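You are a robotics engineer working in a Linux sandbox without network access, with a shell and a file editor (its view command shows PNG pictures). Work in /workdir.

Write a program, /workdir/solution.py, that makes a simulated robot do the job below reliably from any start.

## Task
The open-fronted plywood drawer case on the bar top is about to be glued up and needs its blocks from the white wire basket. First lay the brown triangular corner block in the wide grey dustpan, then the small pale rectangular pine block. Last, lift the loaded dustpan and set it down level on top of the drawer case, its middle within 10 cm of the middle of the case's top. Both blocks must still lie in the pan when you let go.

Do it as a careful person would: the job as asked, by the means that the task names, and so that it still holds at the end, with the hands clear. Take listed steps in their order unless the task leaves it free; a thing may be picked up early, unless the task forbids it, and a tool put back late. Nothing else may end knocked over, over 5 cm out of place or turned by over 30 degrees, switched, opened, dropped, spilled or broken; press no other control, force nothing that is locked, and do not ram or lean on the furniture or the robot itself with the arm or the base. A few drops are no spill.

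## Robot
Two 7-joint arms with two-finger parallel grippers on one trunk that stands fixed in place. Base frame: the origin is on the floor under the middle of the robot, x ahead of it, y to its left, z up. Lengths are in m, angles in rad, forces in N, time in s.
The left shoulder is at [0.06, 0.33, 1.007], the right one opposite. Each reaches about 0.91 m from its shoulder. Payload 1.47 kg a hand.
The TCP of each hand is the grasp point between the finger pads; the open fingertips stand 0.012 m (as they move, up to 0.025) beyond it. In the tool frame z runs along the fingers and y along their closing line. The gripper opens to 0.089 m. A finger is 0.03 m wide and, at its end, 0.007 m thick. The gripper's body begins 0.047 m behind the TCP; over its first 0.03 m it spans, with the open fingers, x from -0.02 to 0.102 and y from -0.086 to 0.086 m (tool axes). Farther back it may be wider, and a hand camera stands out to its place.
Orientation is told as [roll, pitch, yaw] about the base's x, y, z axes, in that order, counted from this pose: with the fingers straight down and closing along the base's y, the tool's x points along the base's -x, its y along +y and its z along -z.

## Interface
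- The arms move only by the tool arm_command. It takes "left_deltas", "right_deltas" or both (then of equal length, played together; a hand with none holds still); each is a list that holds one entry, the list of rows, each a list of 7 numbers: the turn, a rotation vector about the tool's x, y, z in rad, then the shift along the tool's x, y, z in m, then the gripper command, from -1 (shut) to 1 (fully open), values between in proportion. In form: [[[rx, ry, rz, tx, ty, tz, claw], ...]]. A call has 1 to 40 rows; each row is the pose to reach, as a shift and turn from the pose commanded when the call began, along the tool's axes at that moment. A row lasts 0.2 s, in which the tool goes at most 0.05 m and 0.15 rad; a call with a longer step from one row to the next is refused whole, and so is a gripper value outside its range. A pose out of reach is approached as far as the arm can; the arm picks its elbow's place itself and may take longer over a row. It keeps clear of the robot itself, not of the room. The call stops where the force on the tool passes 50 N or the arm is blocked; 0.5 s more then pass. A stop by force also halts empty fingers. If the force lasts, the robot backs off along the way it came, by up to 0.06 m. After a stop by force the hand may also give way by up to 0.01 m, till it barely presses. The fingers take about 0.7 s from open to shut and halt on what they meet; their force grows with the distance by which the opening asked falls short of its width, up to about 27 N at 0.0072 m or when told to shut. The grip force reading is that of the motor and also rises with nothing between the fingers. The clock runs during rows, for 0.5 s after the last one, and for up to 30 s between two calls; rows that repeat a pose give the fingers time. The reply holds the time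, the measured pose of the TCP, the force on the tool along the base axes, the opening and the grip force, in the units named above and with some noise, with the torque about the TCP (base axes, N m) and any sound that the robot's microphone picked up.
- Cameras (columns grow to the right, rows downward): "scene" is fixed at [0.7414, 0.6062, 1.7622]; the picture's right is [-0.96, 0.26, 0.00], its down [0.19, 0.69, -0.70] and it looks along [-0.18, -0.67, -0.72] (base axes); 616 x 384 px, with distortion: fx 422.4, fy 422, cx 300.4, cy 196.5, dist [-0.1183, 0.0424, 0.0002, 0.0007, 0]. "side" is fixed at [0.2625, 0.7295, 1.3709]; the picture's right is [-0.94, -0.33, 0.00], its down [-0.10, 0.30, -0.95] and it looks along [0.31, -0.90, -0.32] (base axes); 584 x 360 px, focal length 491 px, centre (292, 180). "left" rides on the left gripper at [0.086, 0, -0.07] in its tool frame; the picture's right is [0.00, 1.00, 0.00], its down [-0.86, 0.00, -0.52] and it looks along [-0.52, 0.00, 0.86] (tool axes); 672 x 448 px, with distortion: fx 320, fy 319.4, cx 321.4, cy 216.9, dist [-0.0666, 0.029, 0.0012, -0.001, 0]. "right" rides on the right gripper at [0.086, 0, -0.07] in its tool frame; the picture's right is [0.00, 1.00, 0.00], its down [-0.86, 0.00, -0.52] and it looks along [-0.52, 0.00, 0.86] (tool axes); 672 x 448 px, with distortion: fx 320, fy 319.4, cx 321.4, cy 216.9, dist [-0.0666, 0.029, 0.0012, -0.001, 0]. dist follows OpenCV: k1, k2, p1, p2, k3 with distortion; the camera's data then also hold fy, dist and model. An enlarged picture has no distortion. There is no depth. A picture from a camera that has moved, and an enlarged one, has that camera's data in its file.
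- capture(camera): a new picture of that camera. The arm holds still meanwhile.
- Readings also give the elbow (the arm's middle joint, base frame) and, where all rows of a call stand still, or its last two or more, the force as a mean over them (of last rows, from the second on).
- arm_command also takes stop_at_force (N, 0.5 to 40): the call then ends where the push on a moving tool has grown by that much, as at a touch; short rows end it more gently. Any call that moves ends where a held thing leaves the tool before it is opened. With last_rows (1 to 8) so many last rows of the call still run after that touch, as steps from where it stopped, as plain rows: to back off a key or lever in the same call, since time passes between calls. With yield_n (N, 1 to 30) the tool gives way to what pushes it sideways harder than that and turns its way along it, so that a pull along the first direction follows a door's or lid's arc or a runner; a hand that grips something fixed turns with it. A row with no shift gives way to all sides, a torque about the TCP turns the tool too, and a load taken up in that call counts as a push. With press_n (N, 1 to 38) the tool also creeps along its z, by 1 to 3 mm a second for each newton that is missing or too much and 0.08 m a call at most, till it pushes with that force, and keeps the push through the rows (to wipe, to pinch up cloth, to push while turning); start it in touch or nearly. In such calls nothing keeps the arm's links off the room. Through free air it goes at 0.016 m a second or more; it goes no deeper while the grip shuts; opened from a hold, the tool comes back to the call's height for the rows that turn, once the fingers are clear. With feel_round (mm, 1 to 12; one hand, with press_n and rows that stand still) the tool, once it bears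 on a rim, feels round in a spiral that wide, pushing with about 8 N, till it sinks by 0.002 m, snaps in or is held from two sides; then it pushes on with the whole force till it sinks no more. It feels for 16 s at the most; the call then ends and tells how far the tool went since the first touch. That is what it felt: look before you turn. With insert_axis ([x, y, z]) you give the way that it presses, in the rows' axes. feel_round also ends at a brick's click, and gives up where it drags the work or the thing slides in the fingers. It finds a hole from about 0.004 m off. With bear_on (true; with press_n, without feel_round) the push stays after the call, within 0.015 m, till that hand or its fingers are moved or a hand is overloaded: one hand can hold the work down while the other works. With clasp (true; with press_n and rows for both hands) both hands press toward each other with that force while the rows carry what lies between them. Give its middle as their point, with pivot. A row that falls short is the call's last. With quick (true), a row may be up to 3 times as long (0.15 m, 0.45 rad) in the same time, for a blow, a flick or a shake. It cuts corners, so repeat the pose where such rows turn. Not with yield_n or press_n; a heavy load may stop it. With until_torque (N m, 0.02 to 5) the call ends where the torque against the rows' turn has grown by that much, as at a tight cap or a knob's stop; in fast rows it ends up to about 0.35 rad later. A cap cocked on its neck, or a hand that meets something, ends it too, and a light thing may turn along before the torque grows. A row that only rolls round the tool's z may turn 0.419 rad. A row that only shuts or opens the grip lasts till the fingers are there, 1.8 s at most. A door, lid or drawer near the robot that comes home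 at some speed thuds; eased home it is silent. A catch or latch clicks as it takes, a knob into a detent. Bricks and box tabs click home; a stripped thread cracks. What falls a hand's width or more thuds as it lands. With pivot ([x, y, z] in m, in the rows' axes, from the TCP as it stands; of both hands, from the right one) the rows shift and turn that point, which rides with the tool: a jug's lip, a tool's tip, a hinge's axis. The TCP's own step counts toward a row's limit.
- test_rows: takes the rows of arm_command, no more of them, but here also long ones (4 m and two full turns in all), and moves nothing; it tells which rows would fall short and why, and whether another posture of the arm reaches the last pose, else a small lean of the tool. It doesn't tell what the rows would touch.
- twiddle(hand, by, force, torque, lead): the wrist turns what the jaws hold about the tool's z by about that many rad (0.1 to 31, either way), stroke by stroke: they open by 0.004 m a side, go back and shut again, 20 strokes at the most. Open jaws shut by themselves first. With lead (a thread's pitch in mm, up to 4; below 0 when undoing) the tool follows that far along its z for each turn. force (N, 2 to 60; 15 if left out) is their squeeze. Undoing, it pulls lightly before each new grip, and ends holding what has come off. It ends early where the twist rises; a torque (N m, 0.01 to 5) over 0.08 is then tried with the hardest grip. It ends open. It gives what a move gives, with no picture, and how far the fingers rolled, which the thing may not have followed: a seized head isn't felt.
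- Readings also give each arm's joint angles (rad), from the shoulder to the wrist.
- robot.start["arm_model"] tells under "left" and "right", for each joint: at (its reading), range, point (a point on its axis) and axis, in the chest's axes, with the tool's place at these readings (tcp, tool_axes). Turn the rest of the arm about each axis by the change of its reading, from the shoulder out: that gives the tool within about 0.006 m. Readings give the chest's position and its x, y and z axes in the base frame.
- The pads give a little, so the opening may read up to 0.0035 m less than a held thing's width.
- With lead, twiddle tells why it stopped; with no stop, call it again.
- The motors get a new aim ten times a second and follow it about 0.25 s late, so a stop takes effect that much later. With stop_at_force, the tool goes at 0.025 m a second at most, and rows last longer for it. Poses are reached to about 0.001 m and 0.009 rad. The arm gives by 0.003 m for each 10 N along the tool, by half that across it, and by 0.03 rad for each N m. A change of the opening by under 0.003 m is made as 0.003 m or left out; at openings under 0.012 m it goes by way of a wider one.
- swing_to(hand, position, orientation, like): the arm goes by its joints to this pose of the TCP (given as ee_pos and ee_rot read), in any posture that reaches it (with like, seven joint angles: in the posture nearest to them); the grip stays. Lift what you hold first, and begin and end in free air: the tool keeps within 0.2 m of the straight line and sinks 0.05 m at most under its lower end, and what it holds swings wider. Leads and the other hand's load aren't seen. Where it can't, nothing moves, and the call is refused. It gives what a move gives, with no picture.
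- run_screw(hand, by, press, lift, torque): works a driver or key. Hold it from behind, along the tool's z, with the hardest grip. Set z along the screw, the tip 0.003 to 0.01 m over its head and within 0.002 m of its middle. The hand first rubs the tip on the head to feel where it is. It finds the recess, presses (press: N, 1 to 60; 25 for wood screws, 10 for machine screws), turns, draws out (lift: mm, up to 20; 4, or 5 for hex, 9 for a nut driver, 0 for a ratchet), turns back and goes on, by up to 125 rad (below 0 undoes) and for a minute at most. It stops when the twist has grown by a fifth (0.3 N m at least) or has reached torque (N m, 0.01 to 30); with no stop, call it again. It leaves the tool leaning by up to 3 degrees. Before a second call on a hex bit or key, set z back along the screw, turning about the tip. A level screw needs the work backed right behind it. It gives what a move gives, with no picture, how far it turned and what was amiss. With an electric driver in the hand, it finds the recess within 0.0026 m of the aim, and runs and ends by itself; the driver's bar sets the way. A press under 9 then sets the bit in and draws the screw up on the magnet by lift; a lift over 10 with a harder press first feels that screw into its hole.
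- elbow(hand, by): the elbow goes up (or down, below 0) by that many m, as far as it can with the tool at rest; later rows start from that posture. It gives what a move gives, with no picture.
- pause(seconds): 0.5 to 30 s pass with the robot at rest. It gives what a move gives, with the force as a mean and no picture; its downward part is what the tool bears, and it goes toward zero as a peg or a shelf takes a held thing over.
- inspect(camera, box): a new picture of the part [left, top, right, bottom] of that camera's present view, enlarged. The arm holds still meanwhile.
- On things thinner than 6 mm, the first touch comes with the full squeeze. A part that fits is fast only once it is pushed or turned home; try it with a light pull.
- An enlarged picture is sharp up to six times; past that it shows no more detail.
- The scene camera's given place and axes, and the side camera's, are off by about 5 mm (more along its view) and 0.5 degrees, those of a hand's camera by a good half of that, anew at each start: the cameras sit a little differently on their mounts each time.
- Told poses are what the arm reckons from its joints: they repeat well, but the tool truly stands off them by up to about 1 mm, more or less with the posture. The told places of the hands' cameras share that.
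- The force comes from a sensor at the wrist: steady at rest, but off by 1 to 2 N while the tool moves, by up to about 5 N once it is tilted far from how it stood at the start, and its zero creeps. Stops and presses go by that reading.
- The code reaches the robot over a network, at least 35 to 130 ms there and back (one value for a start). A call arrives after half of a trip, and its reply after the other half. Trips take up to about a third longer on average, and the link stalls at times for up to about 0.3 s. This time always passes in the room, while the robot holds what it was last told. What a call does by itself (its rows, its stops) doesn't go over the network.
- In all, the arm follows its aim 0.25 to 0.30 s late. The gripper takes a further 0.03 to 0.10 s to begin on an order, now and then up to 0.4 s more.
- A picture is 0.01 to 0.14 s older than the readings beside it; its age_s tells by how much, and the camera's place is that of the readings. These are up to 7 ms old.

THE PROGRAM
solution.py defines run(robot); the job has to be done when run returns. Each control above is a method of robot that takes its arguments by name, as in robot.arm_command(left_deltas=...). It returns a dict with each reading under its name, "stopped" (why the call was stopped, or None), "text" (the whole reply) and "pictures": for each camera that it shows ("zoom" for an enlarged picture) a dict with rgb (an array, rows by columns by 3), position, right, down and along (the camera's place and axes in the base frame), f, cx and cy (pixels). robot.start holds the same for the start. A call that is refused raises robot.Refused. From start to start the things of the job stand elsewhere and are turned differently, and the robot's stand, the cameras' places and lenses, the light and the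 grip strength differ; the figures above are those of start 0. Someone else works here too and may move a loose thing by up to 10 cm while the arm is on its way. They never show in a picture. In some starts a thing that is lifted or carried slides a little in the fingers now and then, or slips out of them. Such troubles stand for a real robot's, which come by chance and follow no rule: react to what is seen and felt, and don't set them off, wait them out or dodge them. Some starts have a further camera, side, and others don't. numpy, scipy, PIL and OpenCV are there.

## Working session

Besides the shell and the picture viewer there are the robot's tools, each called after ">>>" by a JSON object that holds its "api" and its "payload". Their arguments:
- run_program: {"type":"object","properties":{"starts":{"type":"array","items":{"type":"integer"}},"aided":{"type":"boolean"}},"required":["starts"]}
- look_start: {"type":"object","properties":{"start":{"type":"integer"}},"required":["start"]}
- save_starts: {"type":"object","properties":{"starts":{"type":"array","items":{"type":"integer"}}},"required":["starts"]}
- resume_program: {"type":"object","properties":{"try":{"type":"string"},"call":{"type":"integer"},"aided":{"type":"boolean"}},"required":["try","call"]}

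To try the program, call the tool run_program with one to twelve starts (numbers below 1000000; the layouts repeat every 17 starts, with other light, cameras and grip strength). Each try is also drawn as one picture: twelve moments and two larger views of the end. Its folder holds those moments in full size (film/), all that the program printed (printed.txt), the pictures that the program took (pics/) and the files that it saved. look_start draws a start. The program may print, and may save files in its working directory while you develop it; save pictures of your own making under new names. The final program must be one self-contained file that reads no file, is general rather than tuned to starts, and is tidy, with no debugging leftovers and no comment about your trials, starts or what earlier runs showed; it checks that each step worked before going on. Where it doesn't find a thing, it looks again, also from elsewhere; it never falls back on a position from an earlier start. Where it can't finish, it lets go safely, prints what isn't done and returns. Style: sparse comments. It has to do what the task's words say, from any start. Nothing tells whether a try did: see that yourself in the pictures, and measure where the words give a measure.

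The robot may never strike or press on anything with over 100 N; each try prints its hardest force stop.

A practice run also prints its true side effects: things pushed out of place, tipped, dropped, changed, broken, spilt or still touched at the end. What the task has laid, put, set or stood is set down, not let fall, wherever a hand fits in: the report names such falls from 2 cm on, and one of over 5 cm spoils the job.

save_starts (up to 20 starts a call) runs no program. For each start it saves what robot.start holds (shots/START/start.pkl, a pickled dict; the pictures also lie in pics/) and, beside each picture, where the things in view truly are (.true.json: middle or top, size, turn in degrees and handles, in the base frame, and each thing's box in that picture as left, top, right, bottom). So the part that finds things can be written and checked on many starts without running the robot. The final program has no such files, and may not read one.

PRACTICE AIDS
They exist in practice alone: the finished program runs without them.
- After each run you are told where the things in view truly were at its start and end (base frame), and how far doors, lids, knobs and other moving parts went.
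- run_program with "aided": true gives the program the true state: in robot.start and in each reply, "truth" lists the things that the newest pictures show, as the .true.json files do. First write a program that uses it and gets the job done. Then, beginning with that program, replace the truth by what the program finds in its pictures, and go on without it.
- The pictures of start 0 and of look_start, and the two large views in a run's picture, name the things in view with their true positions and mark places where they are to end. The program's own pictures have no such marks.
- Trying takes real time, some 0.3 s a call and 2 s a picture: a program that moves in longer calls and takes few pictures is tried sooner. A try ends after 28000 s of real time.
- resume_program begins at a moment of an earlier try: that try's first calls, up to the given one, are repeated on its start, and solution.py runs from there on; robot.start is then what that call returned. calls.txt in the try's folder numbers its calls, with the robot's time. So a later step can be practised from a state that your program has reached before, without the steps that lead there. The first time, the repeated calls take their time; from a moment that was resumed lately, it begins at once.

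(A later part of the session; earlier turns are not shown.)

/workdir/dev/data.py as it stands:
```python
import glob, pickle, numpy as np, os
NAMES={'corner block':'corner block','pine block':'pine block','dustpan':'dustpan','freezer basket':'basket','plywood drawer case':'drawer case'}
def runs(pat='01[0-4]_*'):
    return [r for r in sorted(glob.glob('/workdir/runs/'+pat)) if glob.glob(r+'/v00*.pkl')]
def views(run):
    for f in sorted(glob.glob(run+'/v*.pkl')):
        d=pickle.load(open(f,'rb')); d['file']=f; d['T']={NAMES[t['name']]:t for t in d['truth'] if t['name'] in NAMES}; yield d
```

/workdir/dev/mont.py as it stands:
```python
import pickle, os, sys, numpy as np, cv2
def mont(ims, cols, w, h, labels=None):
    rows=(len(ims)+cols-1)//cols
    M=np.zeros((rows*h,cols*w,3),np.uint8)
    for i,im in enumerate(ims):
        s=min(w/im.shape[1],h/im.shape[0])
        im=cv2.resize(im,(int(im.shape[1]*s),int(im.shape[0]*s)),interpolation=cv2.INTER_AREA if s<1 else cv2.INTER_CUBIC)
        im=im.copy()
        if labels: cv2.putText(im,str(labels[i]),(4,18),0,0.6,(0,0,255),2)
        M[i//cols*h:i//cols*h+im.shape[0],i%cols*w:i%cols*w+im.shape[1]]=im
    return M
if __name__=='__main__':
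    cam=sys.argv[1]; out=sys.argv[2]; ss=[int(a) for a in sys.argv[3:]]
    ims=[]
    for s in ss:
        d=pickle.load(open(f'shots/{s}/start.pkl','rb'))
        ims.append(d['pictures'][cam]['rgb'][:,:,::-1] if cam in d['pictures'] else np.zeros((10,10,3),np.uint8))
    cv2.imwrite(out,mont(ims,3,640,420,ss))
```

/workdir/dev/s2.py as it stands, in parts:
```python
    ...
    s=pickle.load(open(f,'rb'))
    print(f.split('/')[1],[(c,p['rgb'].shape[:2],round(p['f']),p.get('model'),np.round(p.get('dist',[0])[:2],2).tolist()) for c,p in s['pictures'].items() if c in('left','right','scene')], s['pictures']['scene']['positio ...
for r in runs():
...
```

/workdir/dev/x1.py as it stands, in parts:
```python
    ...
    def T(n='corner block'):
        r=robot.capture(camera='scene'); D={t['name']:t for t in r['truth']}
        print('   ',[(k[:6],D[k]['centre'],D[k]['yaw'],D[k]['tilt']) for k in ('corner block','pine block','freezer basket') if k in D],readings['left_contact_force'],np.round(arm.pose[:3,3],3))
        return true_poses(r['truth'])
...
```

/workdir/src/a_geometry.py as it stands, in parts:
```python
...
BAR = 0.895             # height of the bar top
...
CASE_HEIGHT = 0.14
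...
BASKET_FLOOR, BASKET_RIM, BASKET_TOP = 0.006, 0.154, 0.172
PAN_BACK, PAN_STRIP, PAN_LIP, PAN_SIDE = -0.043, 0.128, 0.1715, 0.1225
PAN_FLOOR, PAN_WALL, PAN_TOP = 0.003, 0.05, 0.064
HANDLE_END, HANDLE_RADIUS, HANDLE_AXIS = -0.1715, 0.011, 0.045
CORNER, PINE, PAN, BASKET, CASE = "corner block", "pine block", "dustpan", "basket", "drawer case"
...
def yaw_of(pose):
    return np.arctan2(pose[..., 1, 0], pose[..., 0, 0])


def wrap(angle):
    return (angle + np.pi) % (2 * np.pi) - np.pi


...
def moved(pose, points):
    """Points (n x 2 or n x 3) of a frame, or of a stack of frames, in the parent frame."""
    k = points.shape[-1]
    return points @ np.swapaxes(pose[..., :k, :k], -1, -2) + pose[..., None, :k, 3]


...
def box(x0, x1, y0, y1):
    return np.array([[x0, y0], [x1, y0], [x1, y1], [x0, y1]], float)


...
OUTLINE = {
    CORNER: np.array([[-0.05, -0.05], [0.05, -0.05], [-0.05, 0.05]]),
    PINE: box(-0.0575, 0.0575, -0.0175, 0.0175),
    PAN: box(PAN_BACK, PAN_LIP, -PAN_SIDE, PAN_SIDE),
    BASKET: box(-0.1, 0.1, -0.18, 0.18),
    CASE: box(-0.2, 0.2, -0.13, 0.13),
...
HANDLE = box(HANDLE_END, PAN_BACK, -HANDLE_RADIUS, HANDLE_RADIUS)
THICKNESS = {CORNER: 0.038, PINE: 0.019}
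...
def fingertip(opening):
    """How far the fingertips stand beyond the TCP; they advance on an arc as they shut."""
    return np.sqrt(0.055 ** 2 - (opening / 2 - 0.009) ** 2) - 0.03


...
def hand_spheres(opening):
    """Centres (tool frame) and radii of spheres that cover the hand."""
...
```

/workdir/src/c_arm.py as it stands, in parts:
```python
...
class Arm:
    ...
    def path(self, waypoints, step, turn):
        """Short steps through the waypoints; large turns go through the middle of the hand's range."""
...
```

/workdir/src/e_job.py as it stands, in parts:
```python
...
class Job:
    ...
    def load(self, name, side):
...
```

```bash
cd /workdir; cat > src/b_sight.py <<'EOF'
# ---------------------------------------------------------------- sight

def ramp(values, low, high):
    return np.clip((values - low) / (high - low), 0, 1)


def thin_grey(light, warmth):
    grey = ramp(warmth, -0.01, -0.11) * ramp(light, -0.9, -0.6)
    return 4 * cv2.morphologyEx(grey, cv2.MORPH_TOPHAT, np.ones((21, 21)))


# Cues are worked out from log brightness and warmth of colour, both relative to the bar top.
CUES = {
    "brown": lambda light, warmth: 3 * ramp(warmth, 0.12, 0.45),
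    "pale": lambda light, warmth: 4 * ramp(warmth, -0.02, 0.22) * ramp(warmth, 0.6, 0.4),
    "yellow": lambda light, warmth: 6 * ramp(warmth, -0.15, 0.35),
    "grey": lambda light, warmth: 2 * ramp(warmth, 0.05, -0.12) + 3 * ramp(light, 0, -1.2),
    "black": lambda light, warmth: 3 * ramp(light, -0.6, -1.6),
    "wire": thin_grey,
}


class View:
    """An undistorted picture with its camera."""

    def __init__(self, picture):
        f, cx, cy = picture["f"], picture["cx"], picture["cy"]
        lens = np.array([[f, 0, cx], [0, picture.get("fy", f), cy], [0, 0, 1]])
        rgb = cv2.undistort(np.asarray(picture["rgb"], np.float32), lens, np.array(picture.get("dist", [0.0] * 5)))
        logs = np.log(cv2.GaussianBlur(rgb, (0, 0), 0.7) + 8)
        self.light, self.warmth = logs.mean(2), logs @ np.float32([0.5, 0.5, -1])
        self.f, self.position = f, np.array(picture["position"])
        self.rays = lens @ np.array([picture["right"], picture["down"], picture["along"]])
        self.hidden = np.zeros(rgb.shape[:2], np.uint8)
        self.maps = {}

    @property
    def projection(self):
        return np.column_stack([self.rays, -self.rays @ self.position])

    def pixels(self, points):
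        """Columns, rows and depths of points; NaN behind the camera."""
        u, v, depth = np.moveaxis((points - self.position) @ self.rays.T, -1, 0)
        depth = np.where(depth > 0.01, depth, np.nan)
        return u / depth, v / depth, depth

    def read(self, image, u, v):
        u, v = (np.atleast_2d(np.nan_to_num(c, nan=-9)).astype(np.float32) for c in (u, v))
        return cv2.remap(image, u, v, cv2.INTER_LINEAR, borderValue=np.nan)

    def bar_colour(self):
        u, v, _ = self.pixels(np.array(list(product(np.arange(0.45, 1, 0.02), np.arange(-0.8, 0.8, 0.02), [BAR]))))
        colours = np.vstack([self.read(self.light, u, v), self.read(self.warmth, u, v)]).T
        return np.median(colours[colours[:, 0] > np.nanpercentile(colours[:, 0], 75) - 0.25], axis=0)

    def balance(self, bar_colour):
        self.light -= bar_colour[0]
        self.warmth -= bar_colour[1]

    def hide_spheres(self, centres, radii):
        for u, v, depth, radius in zip(*self.pixels(centres), radii):
            if depth > 2 * radius:
                cv2.circle(self.hidden, (round(u), round(v)), round(self.f * radius / depth), 1, -1)

    def hide_solid(self, corners):
        u, v, depth = self.pixels(corners)
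        if np.isfinite(depth).all():
            cv2.fillConvexPoly(self.hidden, cv2.convexHull(np.int32([u, v]).T.copy()), 1)

    def cue(self, name, blur=0):
        if (name, blur) not in self.maps:
            image = CUES[name](self.light, self.warmth)
            image = cv2.GaussianBlur(image, (0, 0), blur) if blur else image
            self.maps[name, blur] = np.where(self.hidden, np.float32("nan"), image)
        return self.maps[name, blur]


class Edges:
    """Short pieces of edge, each between two faces whose tone in one cue is known."""
    DOUBT = 0.3     # contrast below which a piece counts against a pose

    def __init__(self, cue, edges, step, inset=1.0):
        self.cue, self.inset = cue, inset
        pieces = []
        for a, b, left, right in edges:
            stops = np.linspace([*a, 1], [*b, 1], max(round(np.linalg.norm(np.subtract(a, b)) / step), 1) + 1)
            faces = [value for normal, tone in (left, right) for value in (*normal, -np.dot(normal, a), tone)]
            pieces += [[*start, *end, *faces] for start, end in zip(stops, stops[1:])]
        self.starts, self.ends, self.left, self.right = np.split(np.float32(pieces).T, [4, 8, 13])

    def evidence(self, view, poses, reach):
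        """Length of edge that the view bears out at each pose, less the length that it misses."""
        eye = np.float32(np.linalg.inv(poses) @ [*view.position, 1])
        tone = (eye @ self.left[:4] >= 0) * self.left[4] - (eye @ self.right[:4] >= 0) * self.right[4]
        camera = np.float32(view.projection @ poses).transpose(1, 0, 2)
        a, b = camera @ self.starts, camera @ self.ends
        depth = np.minimum(a[2], b[2])
        depth[depth < 0.03] = np.nan
        a, b = a[:2] / a[2], b[:2] / b[2]
        middle, length, scale = (a + b) / 2, np.hypot(*(b - a)) + 1e-6, view.f / depth
        across = np.array([b[1] - a[1], a[0] - b[0]]) * (np.sign(tone) * np.maximum(reach * scale, 1.5) / length)
        image = view.cue(self.cue, int(0.4 * reach * view.f / np.median(np.linalg.norm(eye[:, :3], axis=1))))
        contrast = view.read(image, *(middle + self.inset * across)) - view.read(image, *(middle - across))
        return np.nansum(abs(tone) * length / scale * (np.tanh(contrast) - self.DOUBT), axis=1)


def prism_edges(outline, low, high, top_tone=1.0, axes=(0, 1, 2)):
    under, over = (np.column_stack([outline, [z] * len(outline)])[:, axes] for z in (low, high))
    faces = [(over, top_tone), (under[::-1], 1.0)]
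    faces += [(np.array([under[i - 1], under[i], over[i], over[i - 1]]), 1.0) for i in range(len(outline))]
    sides = {(tuple(face[i - 1]), tuple(face[i])): (np.cross(face[1] - face[0], face[2] - face[1]), tone)
             for face, tone in faces for i in range(len(face))}
    return [(a, b, sides[a, b], sides[b, a]) for a, b in sides if a < b]


def basket_edges():
    wires = []
    for side, z in product((-1, 1), (0.003, BASKET_RIM - 0.003)):
        wires += [((side * 0.099, -0.16, z), (side * 0.099, 0.16, z)), ((-0.08, side * 0.179, z), (0.08, side * 0.179, z))]
    for side, (x, y) in product((-1, 1), [(0.099, y) for y in np.linspace(-0.15, 0.15, 6)] + [(x, 0.179) for x in (-0.067, -0.022, 0.022, 0.067)]):
        wires.append(((side * x, side * y, 0.02), (side * x, side * y, BASKET_RIM - 0.01)))
    return [(*ends, ((0, 0, 0), 1.0), ((0, 0, 0), 0.0)) for wire in wires for ends in (wire, wire[::-1])]


@dataclass
class Looks:
    parts: list
    length: float       # of the edges that one good view shows
    step: float         # of the grid on which the search begins
    size: float         # from the middle to the far edges
    turn: float         # after which it looks the same

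    def evidence(self, views, poses, reach):
        return np.concatenate([sum(part.evidence(view, poses[i:i + 4000], reach) for part in self.parts for view in views)
                               for i in range(0, len(poses), 4000)]) / self.length


PAN_PROFILE = np.array([[0, PAN_BACK], [PAN_WALL, PAN_BACK], [PAN_WALL, 0.01], [PAN_FLOOR, PAN_LIP], [0, PAN_LIP]])
LOOKS = {
    CORNER: Looks([Edges("brown", prism_edges(OUTLINE[CORNER], 0, THICKNESS[CORNER]), 0.015)], 0.36, 0.012, 0.05, 2 * np.pi),
    PINE: Looks([Edges("pale", prism_edges(OUTLINE[PINE], 0, THICKNESS[PINE]), 0.012)], 0.3, 0.01, 0.05, np.pi),
    PAN: Looks([Edges("grey", prism_edges(PAN_PROFILE, -0.121, 0.121, axes=(1, 2, 0)), 0.03),
                Edges("grey", prism_edges(HANDLE, HANDLE_AXIS, HANDLE_AXIS + 0.002), 0.02, 0.5),
                Edges("black", prism_edges(box(PAN_STRIP, PAN_LIP, -0.12, 0.12), 0, PAN_FLOOR), 0.03)], 1.8, 0.025, 0.14, 2 * np.pi),
    BASKET: Looks([Edges("wire", basket_edges(), 0.05, 0)], 6.0, 0.02, 0.18, np.pi),
    CASE: Looks([Edges("yellow", prism_edges(OUTLINE[CASE], 0, CASE_HEIGHT, 0.3), 0.03)], 1.2, 0.03, 0.2, np.pi),
}


def nudged(poses, steps):
    """Poses shifted, and turned about their own origins, by steps of six numbers."""
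    turns = Rotation.from_rotvec(steps[..., 3:].reshape(-1, 3)).as_matrix().reshape(*steps.shape[:-1], 3, 3)
    result = np.broadcast_to(poses, (*steps.shape[:-1], 4, 4)).copy()
    result[..., :3, :3] = turns @ result[..., :3, :3]
    result[..., :3, 3] += steps[..., :3]
    return result


def refine(looks, views, poses, reach, freedom=(1, 1, 0, 0, 0, 1)):
    """The best pose near any of the given ones, and its evidence."""
    random = np.random.default_rng(0)
    spread = np.multiply(freedom, [1, 1, 1] + [1 / looks.size] * 3)
    for reach in np.geomspace(reach, 0.0015, 10):
        steps = random.normal(size=(len(poses), 60 * sum(freedom), 6)) * spread * reach * 0.7
        trials = nudged(poses[:, None], steps).reshape(-1, 4, 4)
        ranks = np.argsort(-looks.evidence(views, trials, reach).reshape(steps.shape[:2]))
        poses = nudged(poses, np.take_along_axis(steps, ranks[:, :15, None], 1).mean(1))
        evidence = looks.evidence(views, poses, max(reach, 0.003))
        poses = poses[np.argsort(-evidence)[:max(round(0.7 * len(poses)), 1)]]
    return poses[0], evidence.max()


def search(looks, views, area, ground, stance=np.eye(4)):
    """The best pose within an area (x0, x1, y0, y1) for a thing that stands at the height ground(x, y)."""
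    x, y, yaw = (v.ravel() for v in np.meshgrid(np.arange(*area[:2], looks.step), np.arange(*area[2:], looks.step),
                                                np.arange(0, looks.turn, looks.step / looks.size)))
    poses = nudged(stance, np.column_stack([x, y, ground(x, y), 0 * x, 0 * x, yaw]))
    evidence = looks.evidence(views, poses, looks.step * 0.8)
    seeds = []
    for _ in range(8):
        i = evidence.argmax()
        seeds.append(poses[i])
        evidence[(np.hypot(x - x[i], y - y[i]) < 2.5 * looks.step) & (abs(wrap(yaw - yaw[i])) < 0.5)] = -np.inf
    return refine(looks, views, np.array(seeds), looks.step * 0.8)
EOF
cat > dev/p1.py <<'EOF'
import sys,time; sys.path.insert(0,'/workdir/dev')
from data import *
for f in ('a_geometry','b_sight'): exec(open(f'/workdir/src/{f}.py').read())
def mkview(d,c,bar):
    v=View(d['pictures'][c])
    if c not in bar: bar[c]=v.bar_colour()
    v.balance(bar[c])
    if c in d['arms']:
        a=d['arms'][c]; ce,r=hand_spheres(a['gap']); v.hide_spheres(moved(a['pose'],ce),r+0.003)
        if a['holding'] in THICKNESS:
            n=a['holding']; V=np.array([[*p,z] for p in OUTLINE[n] for z in (0,THICKNESS[n])]); V=V+0.15*(V-V.mean(0)); v.hide_solid(moved(a['pose']@np.linalg.inv(a['grip']),V))
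    return v
def err(n,p,t):
    dy=np.degrees(wrap(yaw_of(p)-yaw_of(t))); 
    if LOOKS[n].turn<4: dy=(dy+90)%180-90
    return (p-t)[:2,3]*1000,dy
def ground_of(d,n):
    z=d['known'][n][2,3]; return lambda x,y: 0*x+z
if __name__=='__main__':
    names=[n for n in LOOKS if n.split()[0] in sys.argv[2].split(',')] if len(sys.argv)>2 else list(LOOKS)
    for r in runs(sys.argv[1]):
        d=next(views(r)); bar={}; V=[mkview(d,c,bar) for c in ('left','right')]; s=r[-11:]
        for n in names:
            t=time.time(); p,e=search(LOOKS[n],V,(0.3,1.05,-0.8,0.8),ground_of(d,n)); dp,dy=err(n,p,d['known'][n])
            et=refine(LOOKS[n],V,d['known'][n][None],0.006)[1]
            s+=f' | {n[:4]} e{e:.2f}/{et:.2f} {dp[0]:+.0f},{dp[1]:+.0f} {dy:+.0f}° {time.time()-t:.1f}s'
        print(s,flush=True)
EOF
python3 dev/p1.py '014_start2[345]'
```

```text
014_start23 | corn e0.63/0.63 -2,-2 +1° 1.7s | pine e0.66/0.63 -1,+3 -0° 1.5s | dust e0.53/0.52 +4,+5 +0° 1.4s | bask e-0.00/-0.12 -197,-89 -1° 1.6s | draw e0.97/0.97 -0,-6 -1° 0.4s
014_start24 | corn e0.98/0.98 -0,-3 +2° 1.6s | pine e0.68/0.68 +2,-9 -0° 1.6s | dust e0.81/0.81 -2,-2 -0° 1.4s | bask e-0.02/-0.08 -161,-1051 +0° 1.5s | draw e0.90/0.90 -1,-1 +0° 0.4s
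014_start25 | corn e0.81/0.80 -0,+1 -2° 1.7s | pine e0.67/0.60 +247,-409 +89° 1.4s | dust e0.72/0.71 +1,-1 +1° 1.5s | bask e-0.02/0.01 -187,+198 -46° 1.5s | draw e0.94/0.94 -2,-0 -0° 0.5s
```

```bash
cd /workdir; cat > dev/p2.py <<'EOF'
exec(open('/workdir/dev/p1.py').read().split("if __name__")[0])
from mont import mont
ims=[];L=[]
for a in sys.argv[2:]:
    f,c=a.split(':'); d=pickle.load(open(f,'rb')); bar={}; mkview(next(views(os.path.dirname(f))),c,bar); v=mkview(d,c,bar)
    for q in sys.argv[1].split(','):
        if q=='rgb': ims.append(d['pictures'][c]['rgb'][:,:,::-1])
        else:
            m=v.cue(q) if q in CUES else (v.light+0.6)*5 if q=='light' else (v.warmth+0.2)*10
            im=cv2.applyColorMap(np.clip(np.nan_to_num(m)*60,0,255).astype(np.uint8),cv2.COLORMAP_TURBO); im[v.hidden>0]//=2; im[v.hidden>0]+=60; ims.append(im)
        L.append(f[9:20]+c+' '+q)
cv2.imwrite('/workdir/dev/m1.png',mont(ims,3,660,440,L))
EOF
python3 dev/p2.py wire,light,pale runs/014_start2{3,4,5}/v00_survey.pkl:left
```

```text
(no output)
```

View /workdir/dev/m1.png

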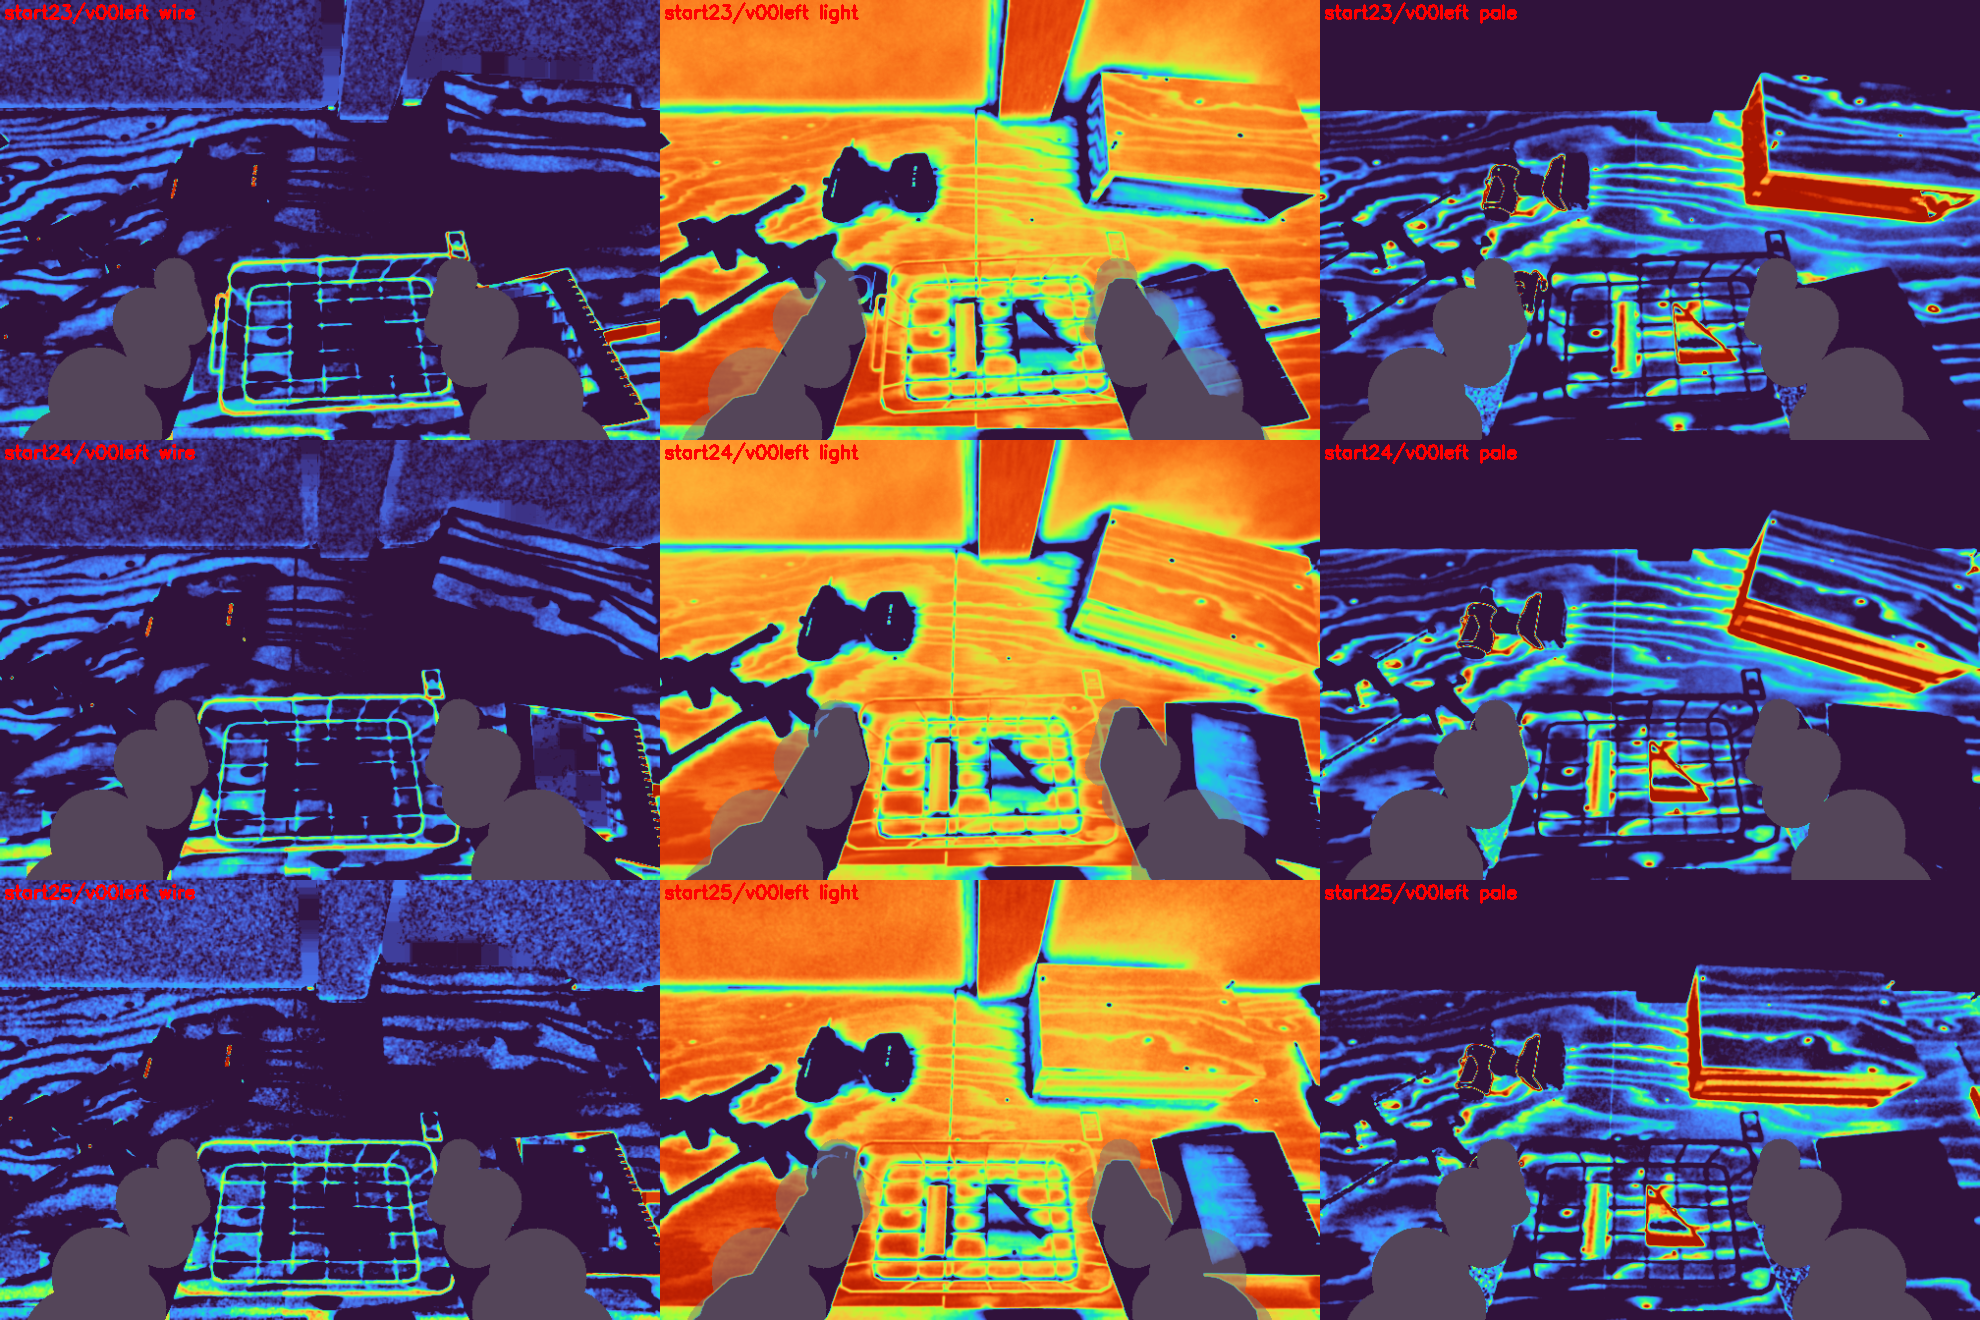

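```bash
cd /workdir; cat > dev/p3.py <<'EOF'
exec(open('/workdir/dev/p1.py').read().split("if __name__")[0])
from mont import mont
# mean dark mask per gap
G={}
for r in runs():
    bar={}
    for d in views(r):
        for c in ('left','right'):
            if c in d['pictures']:
                v=mkview(d,c,bar); g=round(d['arms'][c]['gap'],2); G.setdefault(g,[]).append((v.light,d['arms'][c]['gap']))
ims=[];L=[]
for g in sorted(G):
    if len(G[g])>5:
        m=np.percentile([a for a,_ in G[g]],70,axis=0); ims.append(cv2.cvtColor(np.clip((m+3.2)*80,0,255).astype(np.uint8)[224:],cv2.COLOR_GRAY2BGR)); L.append(f'{np.median([b for _,b in G[g]]):.4f} n{len(G[g])}')
cv2.imwrite('dev/m1.png',mont(ims,2,1008,336,L))
d=next(views('runs/014_start26')); im=d['pictures']['right']['rgb'][240:,:,::-1].astype(np.float32); cv2.imwrite('dev/m2.png',cv2.resize((255*(im/255)**0.5).astype(np.uint8),None,fx=3,fy=3,interpolation=cv2.INTER_CUBIC))
EOF
python3 dev/p3.py
```

```text
(no output)
```

View /workdir/dev/m1.png

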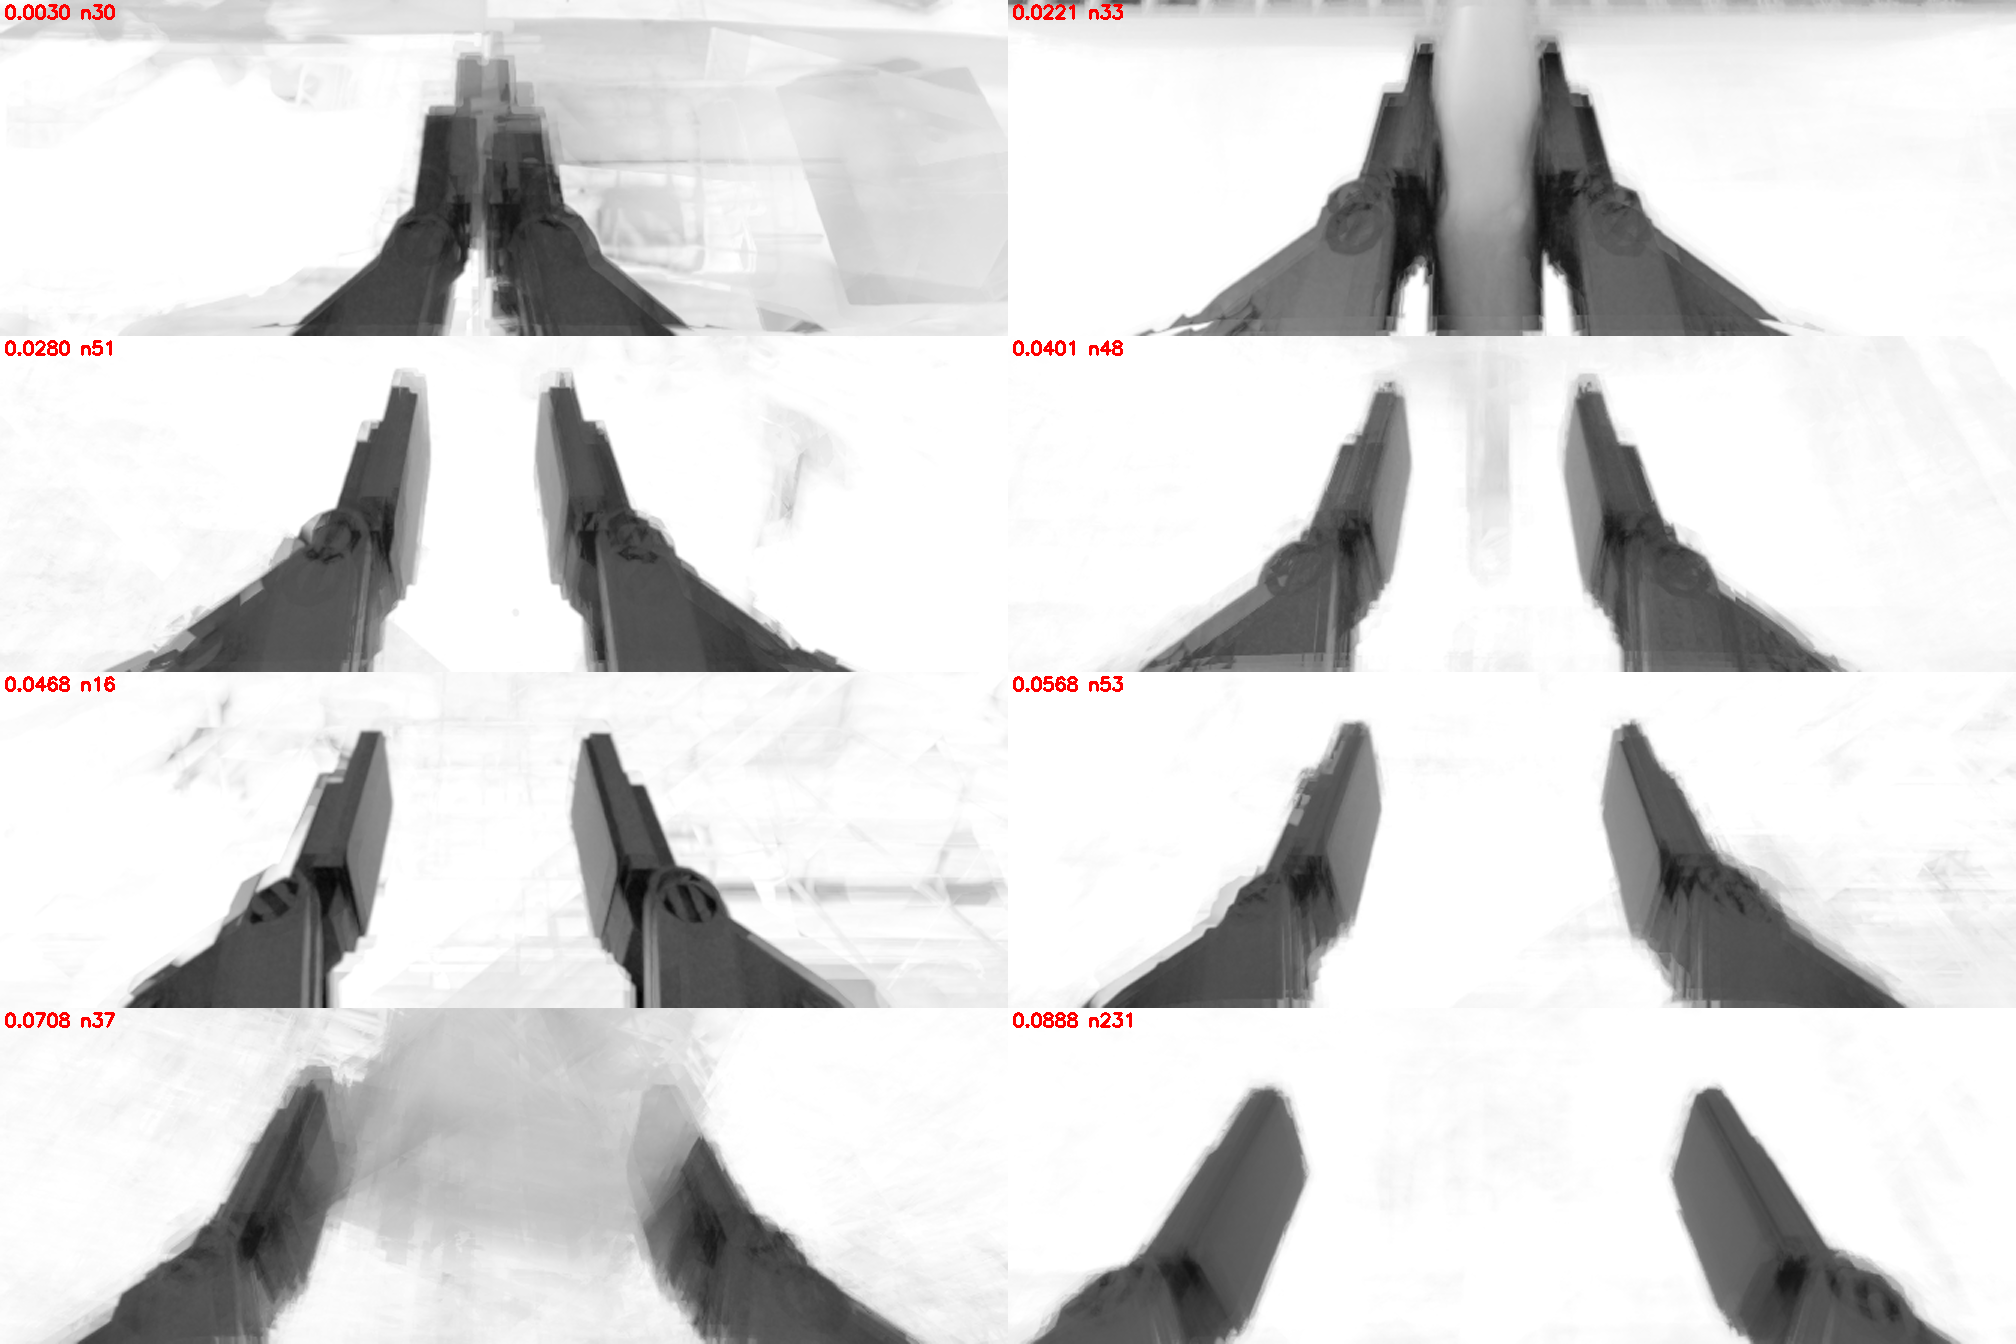

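View /workdir/dev/m2.png

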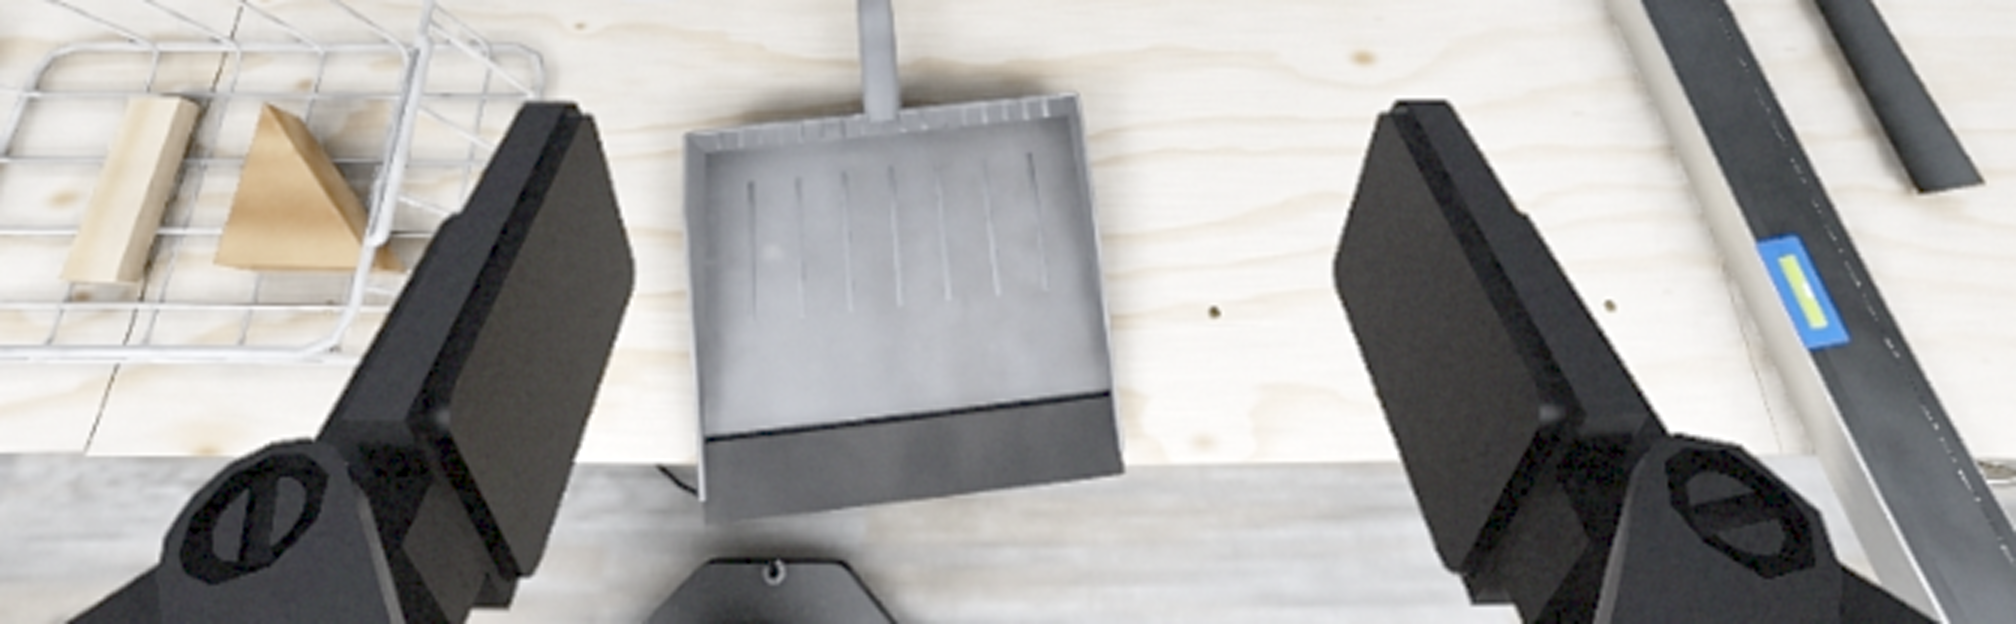

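```bash
cd /workdir; python3 - <<'EOF'
s=open('src/b_sight.py').read()
a=s.index('    def hide_spheres'); b=s.index('    def hide_solid')
s=s[:a]+s[b:]
s=s.replace('''    "pale": lambda light, warmth: 4 * ramp(warmth, -0.02, 0.22) * ramp(warmth, 0.6, 0.4),
''','''    "pale": lambda light, warmth: 2.5 * ramp(warmth, -0.01, 0.11) * ramp(warmth, 0.6, 0.4),
    "bright": lambda light, warmth: 5 * ramp(light, -0.7, 0.0) * ramp(warmth, -0.1, 0.05),
''')
a=s.index('def basket_edges'); b=s.index('@dataclass\nclass Looks')
s=s[:a]+'''def flat_edges(outline, z):
    return [((*outline[i - 1], z), (*outline[i], z), ((0, 0, 0), 1.0), ((0, 0, 0), 0.0)) for i in range(len(outline))]


def basket_edges():
    wires = [[(x, -0.16), (x, 0.16)] for x in (-0.099, 0.099)] + [[(-0.08, y), (0.08, y)] for y in (-0.179, 0.179)]
    return [edge for wire in wires for z in (0.003, BASKET_RIM - 0.003) for edge in flat_edges(wire, z)]


def finger_pads(opening):
    """Outlines (tool x, y) of the two pads, and where they begin and end along the tool."""
    y, tip = opening / 2, fingertip(opening)
    return [(box(-0.015, 0.015, *span), tip - 0.037, tip) for span in ((y, y + 0.007), (-y - 0.007, -y))]


def finger_hulls(opening):
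    y, tip = opening / 2, fingertip(opening)
    sections = [(0.018, -0.002, 0.01, 0.002), (0.018, -0.002, 0.018, -0.04), (0.018, 0.0, 0.05, -0.075)]
    rings = [[[s * x, side * (y + out), tip + z] for s in (-1, 1) for out in (inner, outer)]
             for side in (-1, 1) for x, inner, outer, z in sections]
    return [np.array(rings[i] + rings[i + 1]) for i in (0, 1, 3, 4)]


'''+s[b:]
s=s.replace('''    PINE: Looks([Edges("pale", prism_edges(OUTLINE[PINE], 0, THICKNESS[PINE]), 0.012)], 0.3,''','''    PINE: Looks([Edges("pale", prism_edges(OUTLINE[PINE], 0, THICKNESS[PINE]), 0.015),
                 Edges("bright", flat_edges(OUTLINE[PINE], THICKNESS[PINE]), 0.015)], 0.6,''')
s=s.replace('prism_edges(HANDLE, HANDLE_AXIS, HANDLE_AXIS + 0.002)','flat_edges(HANDLE, HANDLE_AXIS)').replace('prism_edges(box(PAN_STRIP, PAN_LIP, -0.12, 0.12), 0, PAN_FLOOR)','flat_edges(box(PAN_STRIP, PAN_LIP, -0.12, 0.12), PAN_FLOOR)')
s=s.replace('Edges("wire", basket_edges(), 0.05, 0)], 6.0','Edges("wire", basket_edges(), 0.04, 0)], 3.8')
open('src/b_sight.py','w').write(s)
s=open('dev/p1.py').read()
s=s.replace("ce,r=hand_spheres(a['gap']); v.hide_spheres(moved(a['pose'],ce),r+0.003)","[v.hide_solid(moved(a['pose'],h)) for h in finger_hulls(a['gap'])]")
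open('dev/p1.py','w').write(s)
EOF
R=runs/014_start23; python3 dev/p2.py light $R/v00_survey.pkl:left $R/v01_corner.pkl:left $R/v03_dustpan.pkl:left $R/v12_pine.pkl:left $R/v14_dustpan.pkl:left $R/v17_dustpan.pkl:right $R/v19_held.pkl:right runs/014_start29/v00_survey.pkl:left  runs/014_start29/v00_survey.pkl:right; python3 dev/p1.py '01[034]*'
```

```text
/010_start0 | corn e0.58/0.58 +8,+1 -1° 1.7s | pine e0.33/0.33 -3,+1 -0° 1.8s | dust e0.68/0.68 -3,-1 -1° 1.3s | bask e0.01/-0.33 -259,-930 +10° 1.2s | draw e0.74/0.74 -2,+1 +2° 0.4s
/010_start2 | corn e1.00/1.00 -0,-2 +1° 1.5s | pine e0.67/0.69 +0,-2 +2° 1.8s | dust e0.88/0.89 +2,-3 -0° 1.2s | bask e0.01/-0.13 -131,-1063 -67° 1.0s | draw e1.06/1.06 +1,+1 +0° 0.4s
/010_start3 | corn e0.63/0.63 +6,-2 -0° 1.6s | pine e0.45/0.44 +5,-3 -1° 1.9s | dust e0.74/0.74 +3,+5 +0° 1.2s | bask e0.07/0.07 +5,-2 -0° 1.0s | draw e0.78/0.78 -4,+2 +2° 0.5s
013_start18 | corn e0.31/0.32 +289,+400 -7° 1.6s | pine e0.56/0.56 -3,+5 +1° 1.8s | dust e0.09/0.11 +15,+0 +6° 1.2s | bask e0.10/0.02 -76,-78 +90° 1.0s | draw e0.66/0.66 -2,+6 +1° 0.4s
013_start21 | corn e0.14/0.16 +309,+284 -18° 1.9s | pine e0.31/0.00 +352,-1091 -88° 2.1s | dust e0.45/0.46 +1,+1 -1° 1.3s | bask e0.15/0.15 +4,+1 -0° 1.2s | draw e0.79/0.79 -0,+3 +1° 0.5s
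013_start22 | corn e0.92/0.92 +1,+0 +0° 1.6s | pine e0.56/0.56 -3,-0 +1° 1.8s | dust e0.80/0.80 +5,+2 +0° 1.2s | bask e-0.03/0.01 -84,-77 -90° 1.1s | draw e0.92/0.92 +2,-2 -0° 0.5s
014_start23 | corn e0.66/0.66 -2,-2 +1° 1.5s | pine e0.56/0.56 +1,-0 +2° 1.7s | dust e0.49/0.49 +4,+5 +0° 1.2s | bask e0.04/0.08 -119,+270 -90° 1.0s | draw e0.97/0.97 -0,-6 -1° 0.4s
014_start24 | corn e0.99/0.99 -0,-3 +1° 1.6s | pine e0.53/0.53 -2,-5 -0° 1.7s | dust e0.80/0.80 -2,-1 +0° 1.1s | bask e-0.03/0.14 -90,+339 +31° 1.0s | draw e0.90/0.90 -1,-1 +0° 0.4s
014_start25 | corn e0.75/0.75 -1,+0 -2° 1.6s | pine e0.48/0.49 +1,+1 -1° 1.8s | dust e0.67/0.67 +1,-1 +1° 1.2s | bask e0.16/0.16 -1,+3 -0° 1.0s | draw e0.94/0.94 -2,-0 -0° 0.4s
014_start26 | corn e1.03/1.03 +5,+1 +1° 2.0s | pine e0.62/0.62 +3,+1 +0° 1.8s | dust e0.66/0.65 +5,-0 +1° 1.2s | bask e-0.12/-0.12 +4,+7 +0° 1.1s | draw e0.97/0.97 +5,+3 -0° 0.4s
014_start27 | corn e0.76/0.76 +1,-0 +3° 1.5s | pine e0.71/0.71 -2,+2 -3° 1.8s | dust e0.95/0.95 -2,-1 -1° 1.2s | bask e0.02/-0.05 -205,-545 +1° 1.0s | draw e0.84/0.84 +0,+2 -0° 0.4s
014_start29 | corn e0.16/0.16 +6,-0 -4° 1.5s | pine e0.23/0.00 +350,-1086 -87° 1.7s | dust e0.44/0.44 -2,+5 -1° 1.2s | bask e0.14/0.14 +2,+0 +0° 1.1s | draw e0.87/0.86 -1,-0 -0° 0.5s
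014_start30 | corn e1.16/1.16 -2,+1 -1° 1.6s | pine e0.59/0.62 -3,+6 +0° 1.8s | dust e0.73/0.73 +0,+0 +0° 1.3s | bask e-0.01/0.01 -201,-141 +0° 1.0s | draw e0.93/0.93 +0,+1 +0° 0.4s
014_start31 | corn e1.13/1.13 -1,-0 +0° 1.7s | pine e0.69/0.69 +1,-2 -1° 1.8s | dust e1.01/1.01 -3,+3 +0° 1.2s | bask e-0.03/0.16 -197,+108 -1° 1.1s | draw e0.96/0.96 -1,+1 -0° 0.4s
014_start32 | corn e0.35/0.30 +292,+397 -6° 1.5s | pine e0.52/0.53 -3,-2 +2° 1.8s | dust e0.48/0.48 +2,-9 +1° 1.3s | bask e0.08/0.08 +1,-4 +0° 1.0s | draw e0.92/0.92 +3,-3 +0° 0.5s
014_start33 | corn e1.07/1.07 +4,+0 +1° 1.6s | pine e0.52/0.52 +5,+1 -1° 1.8s | dust e0.62/0.61 +4,+4 +0° 1.6s | bask e0.10/0.10 +5,+4 -0° 1.1s | draw e0.96/0.96 +3,+3 +0° 0.4s
```

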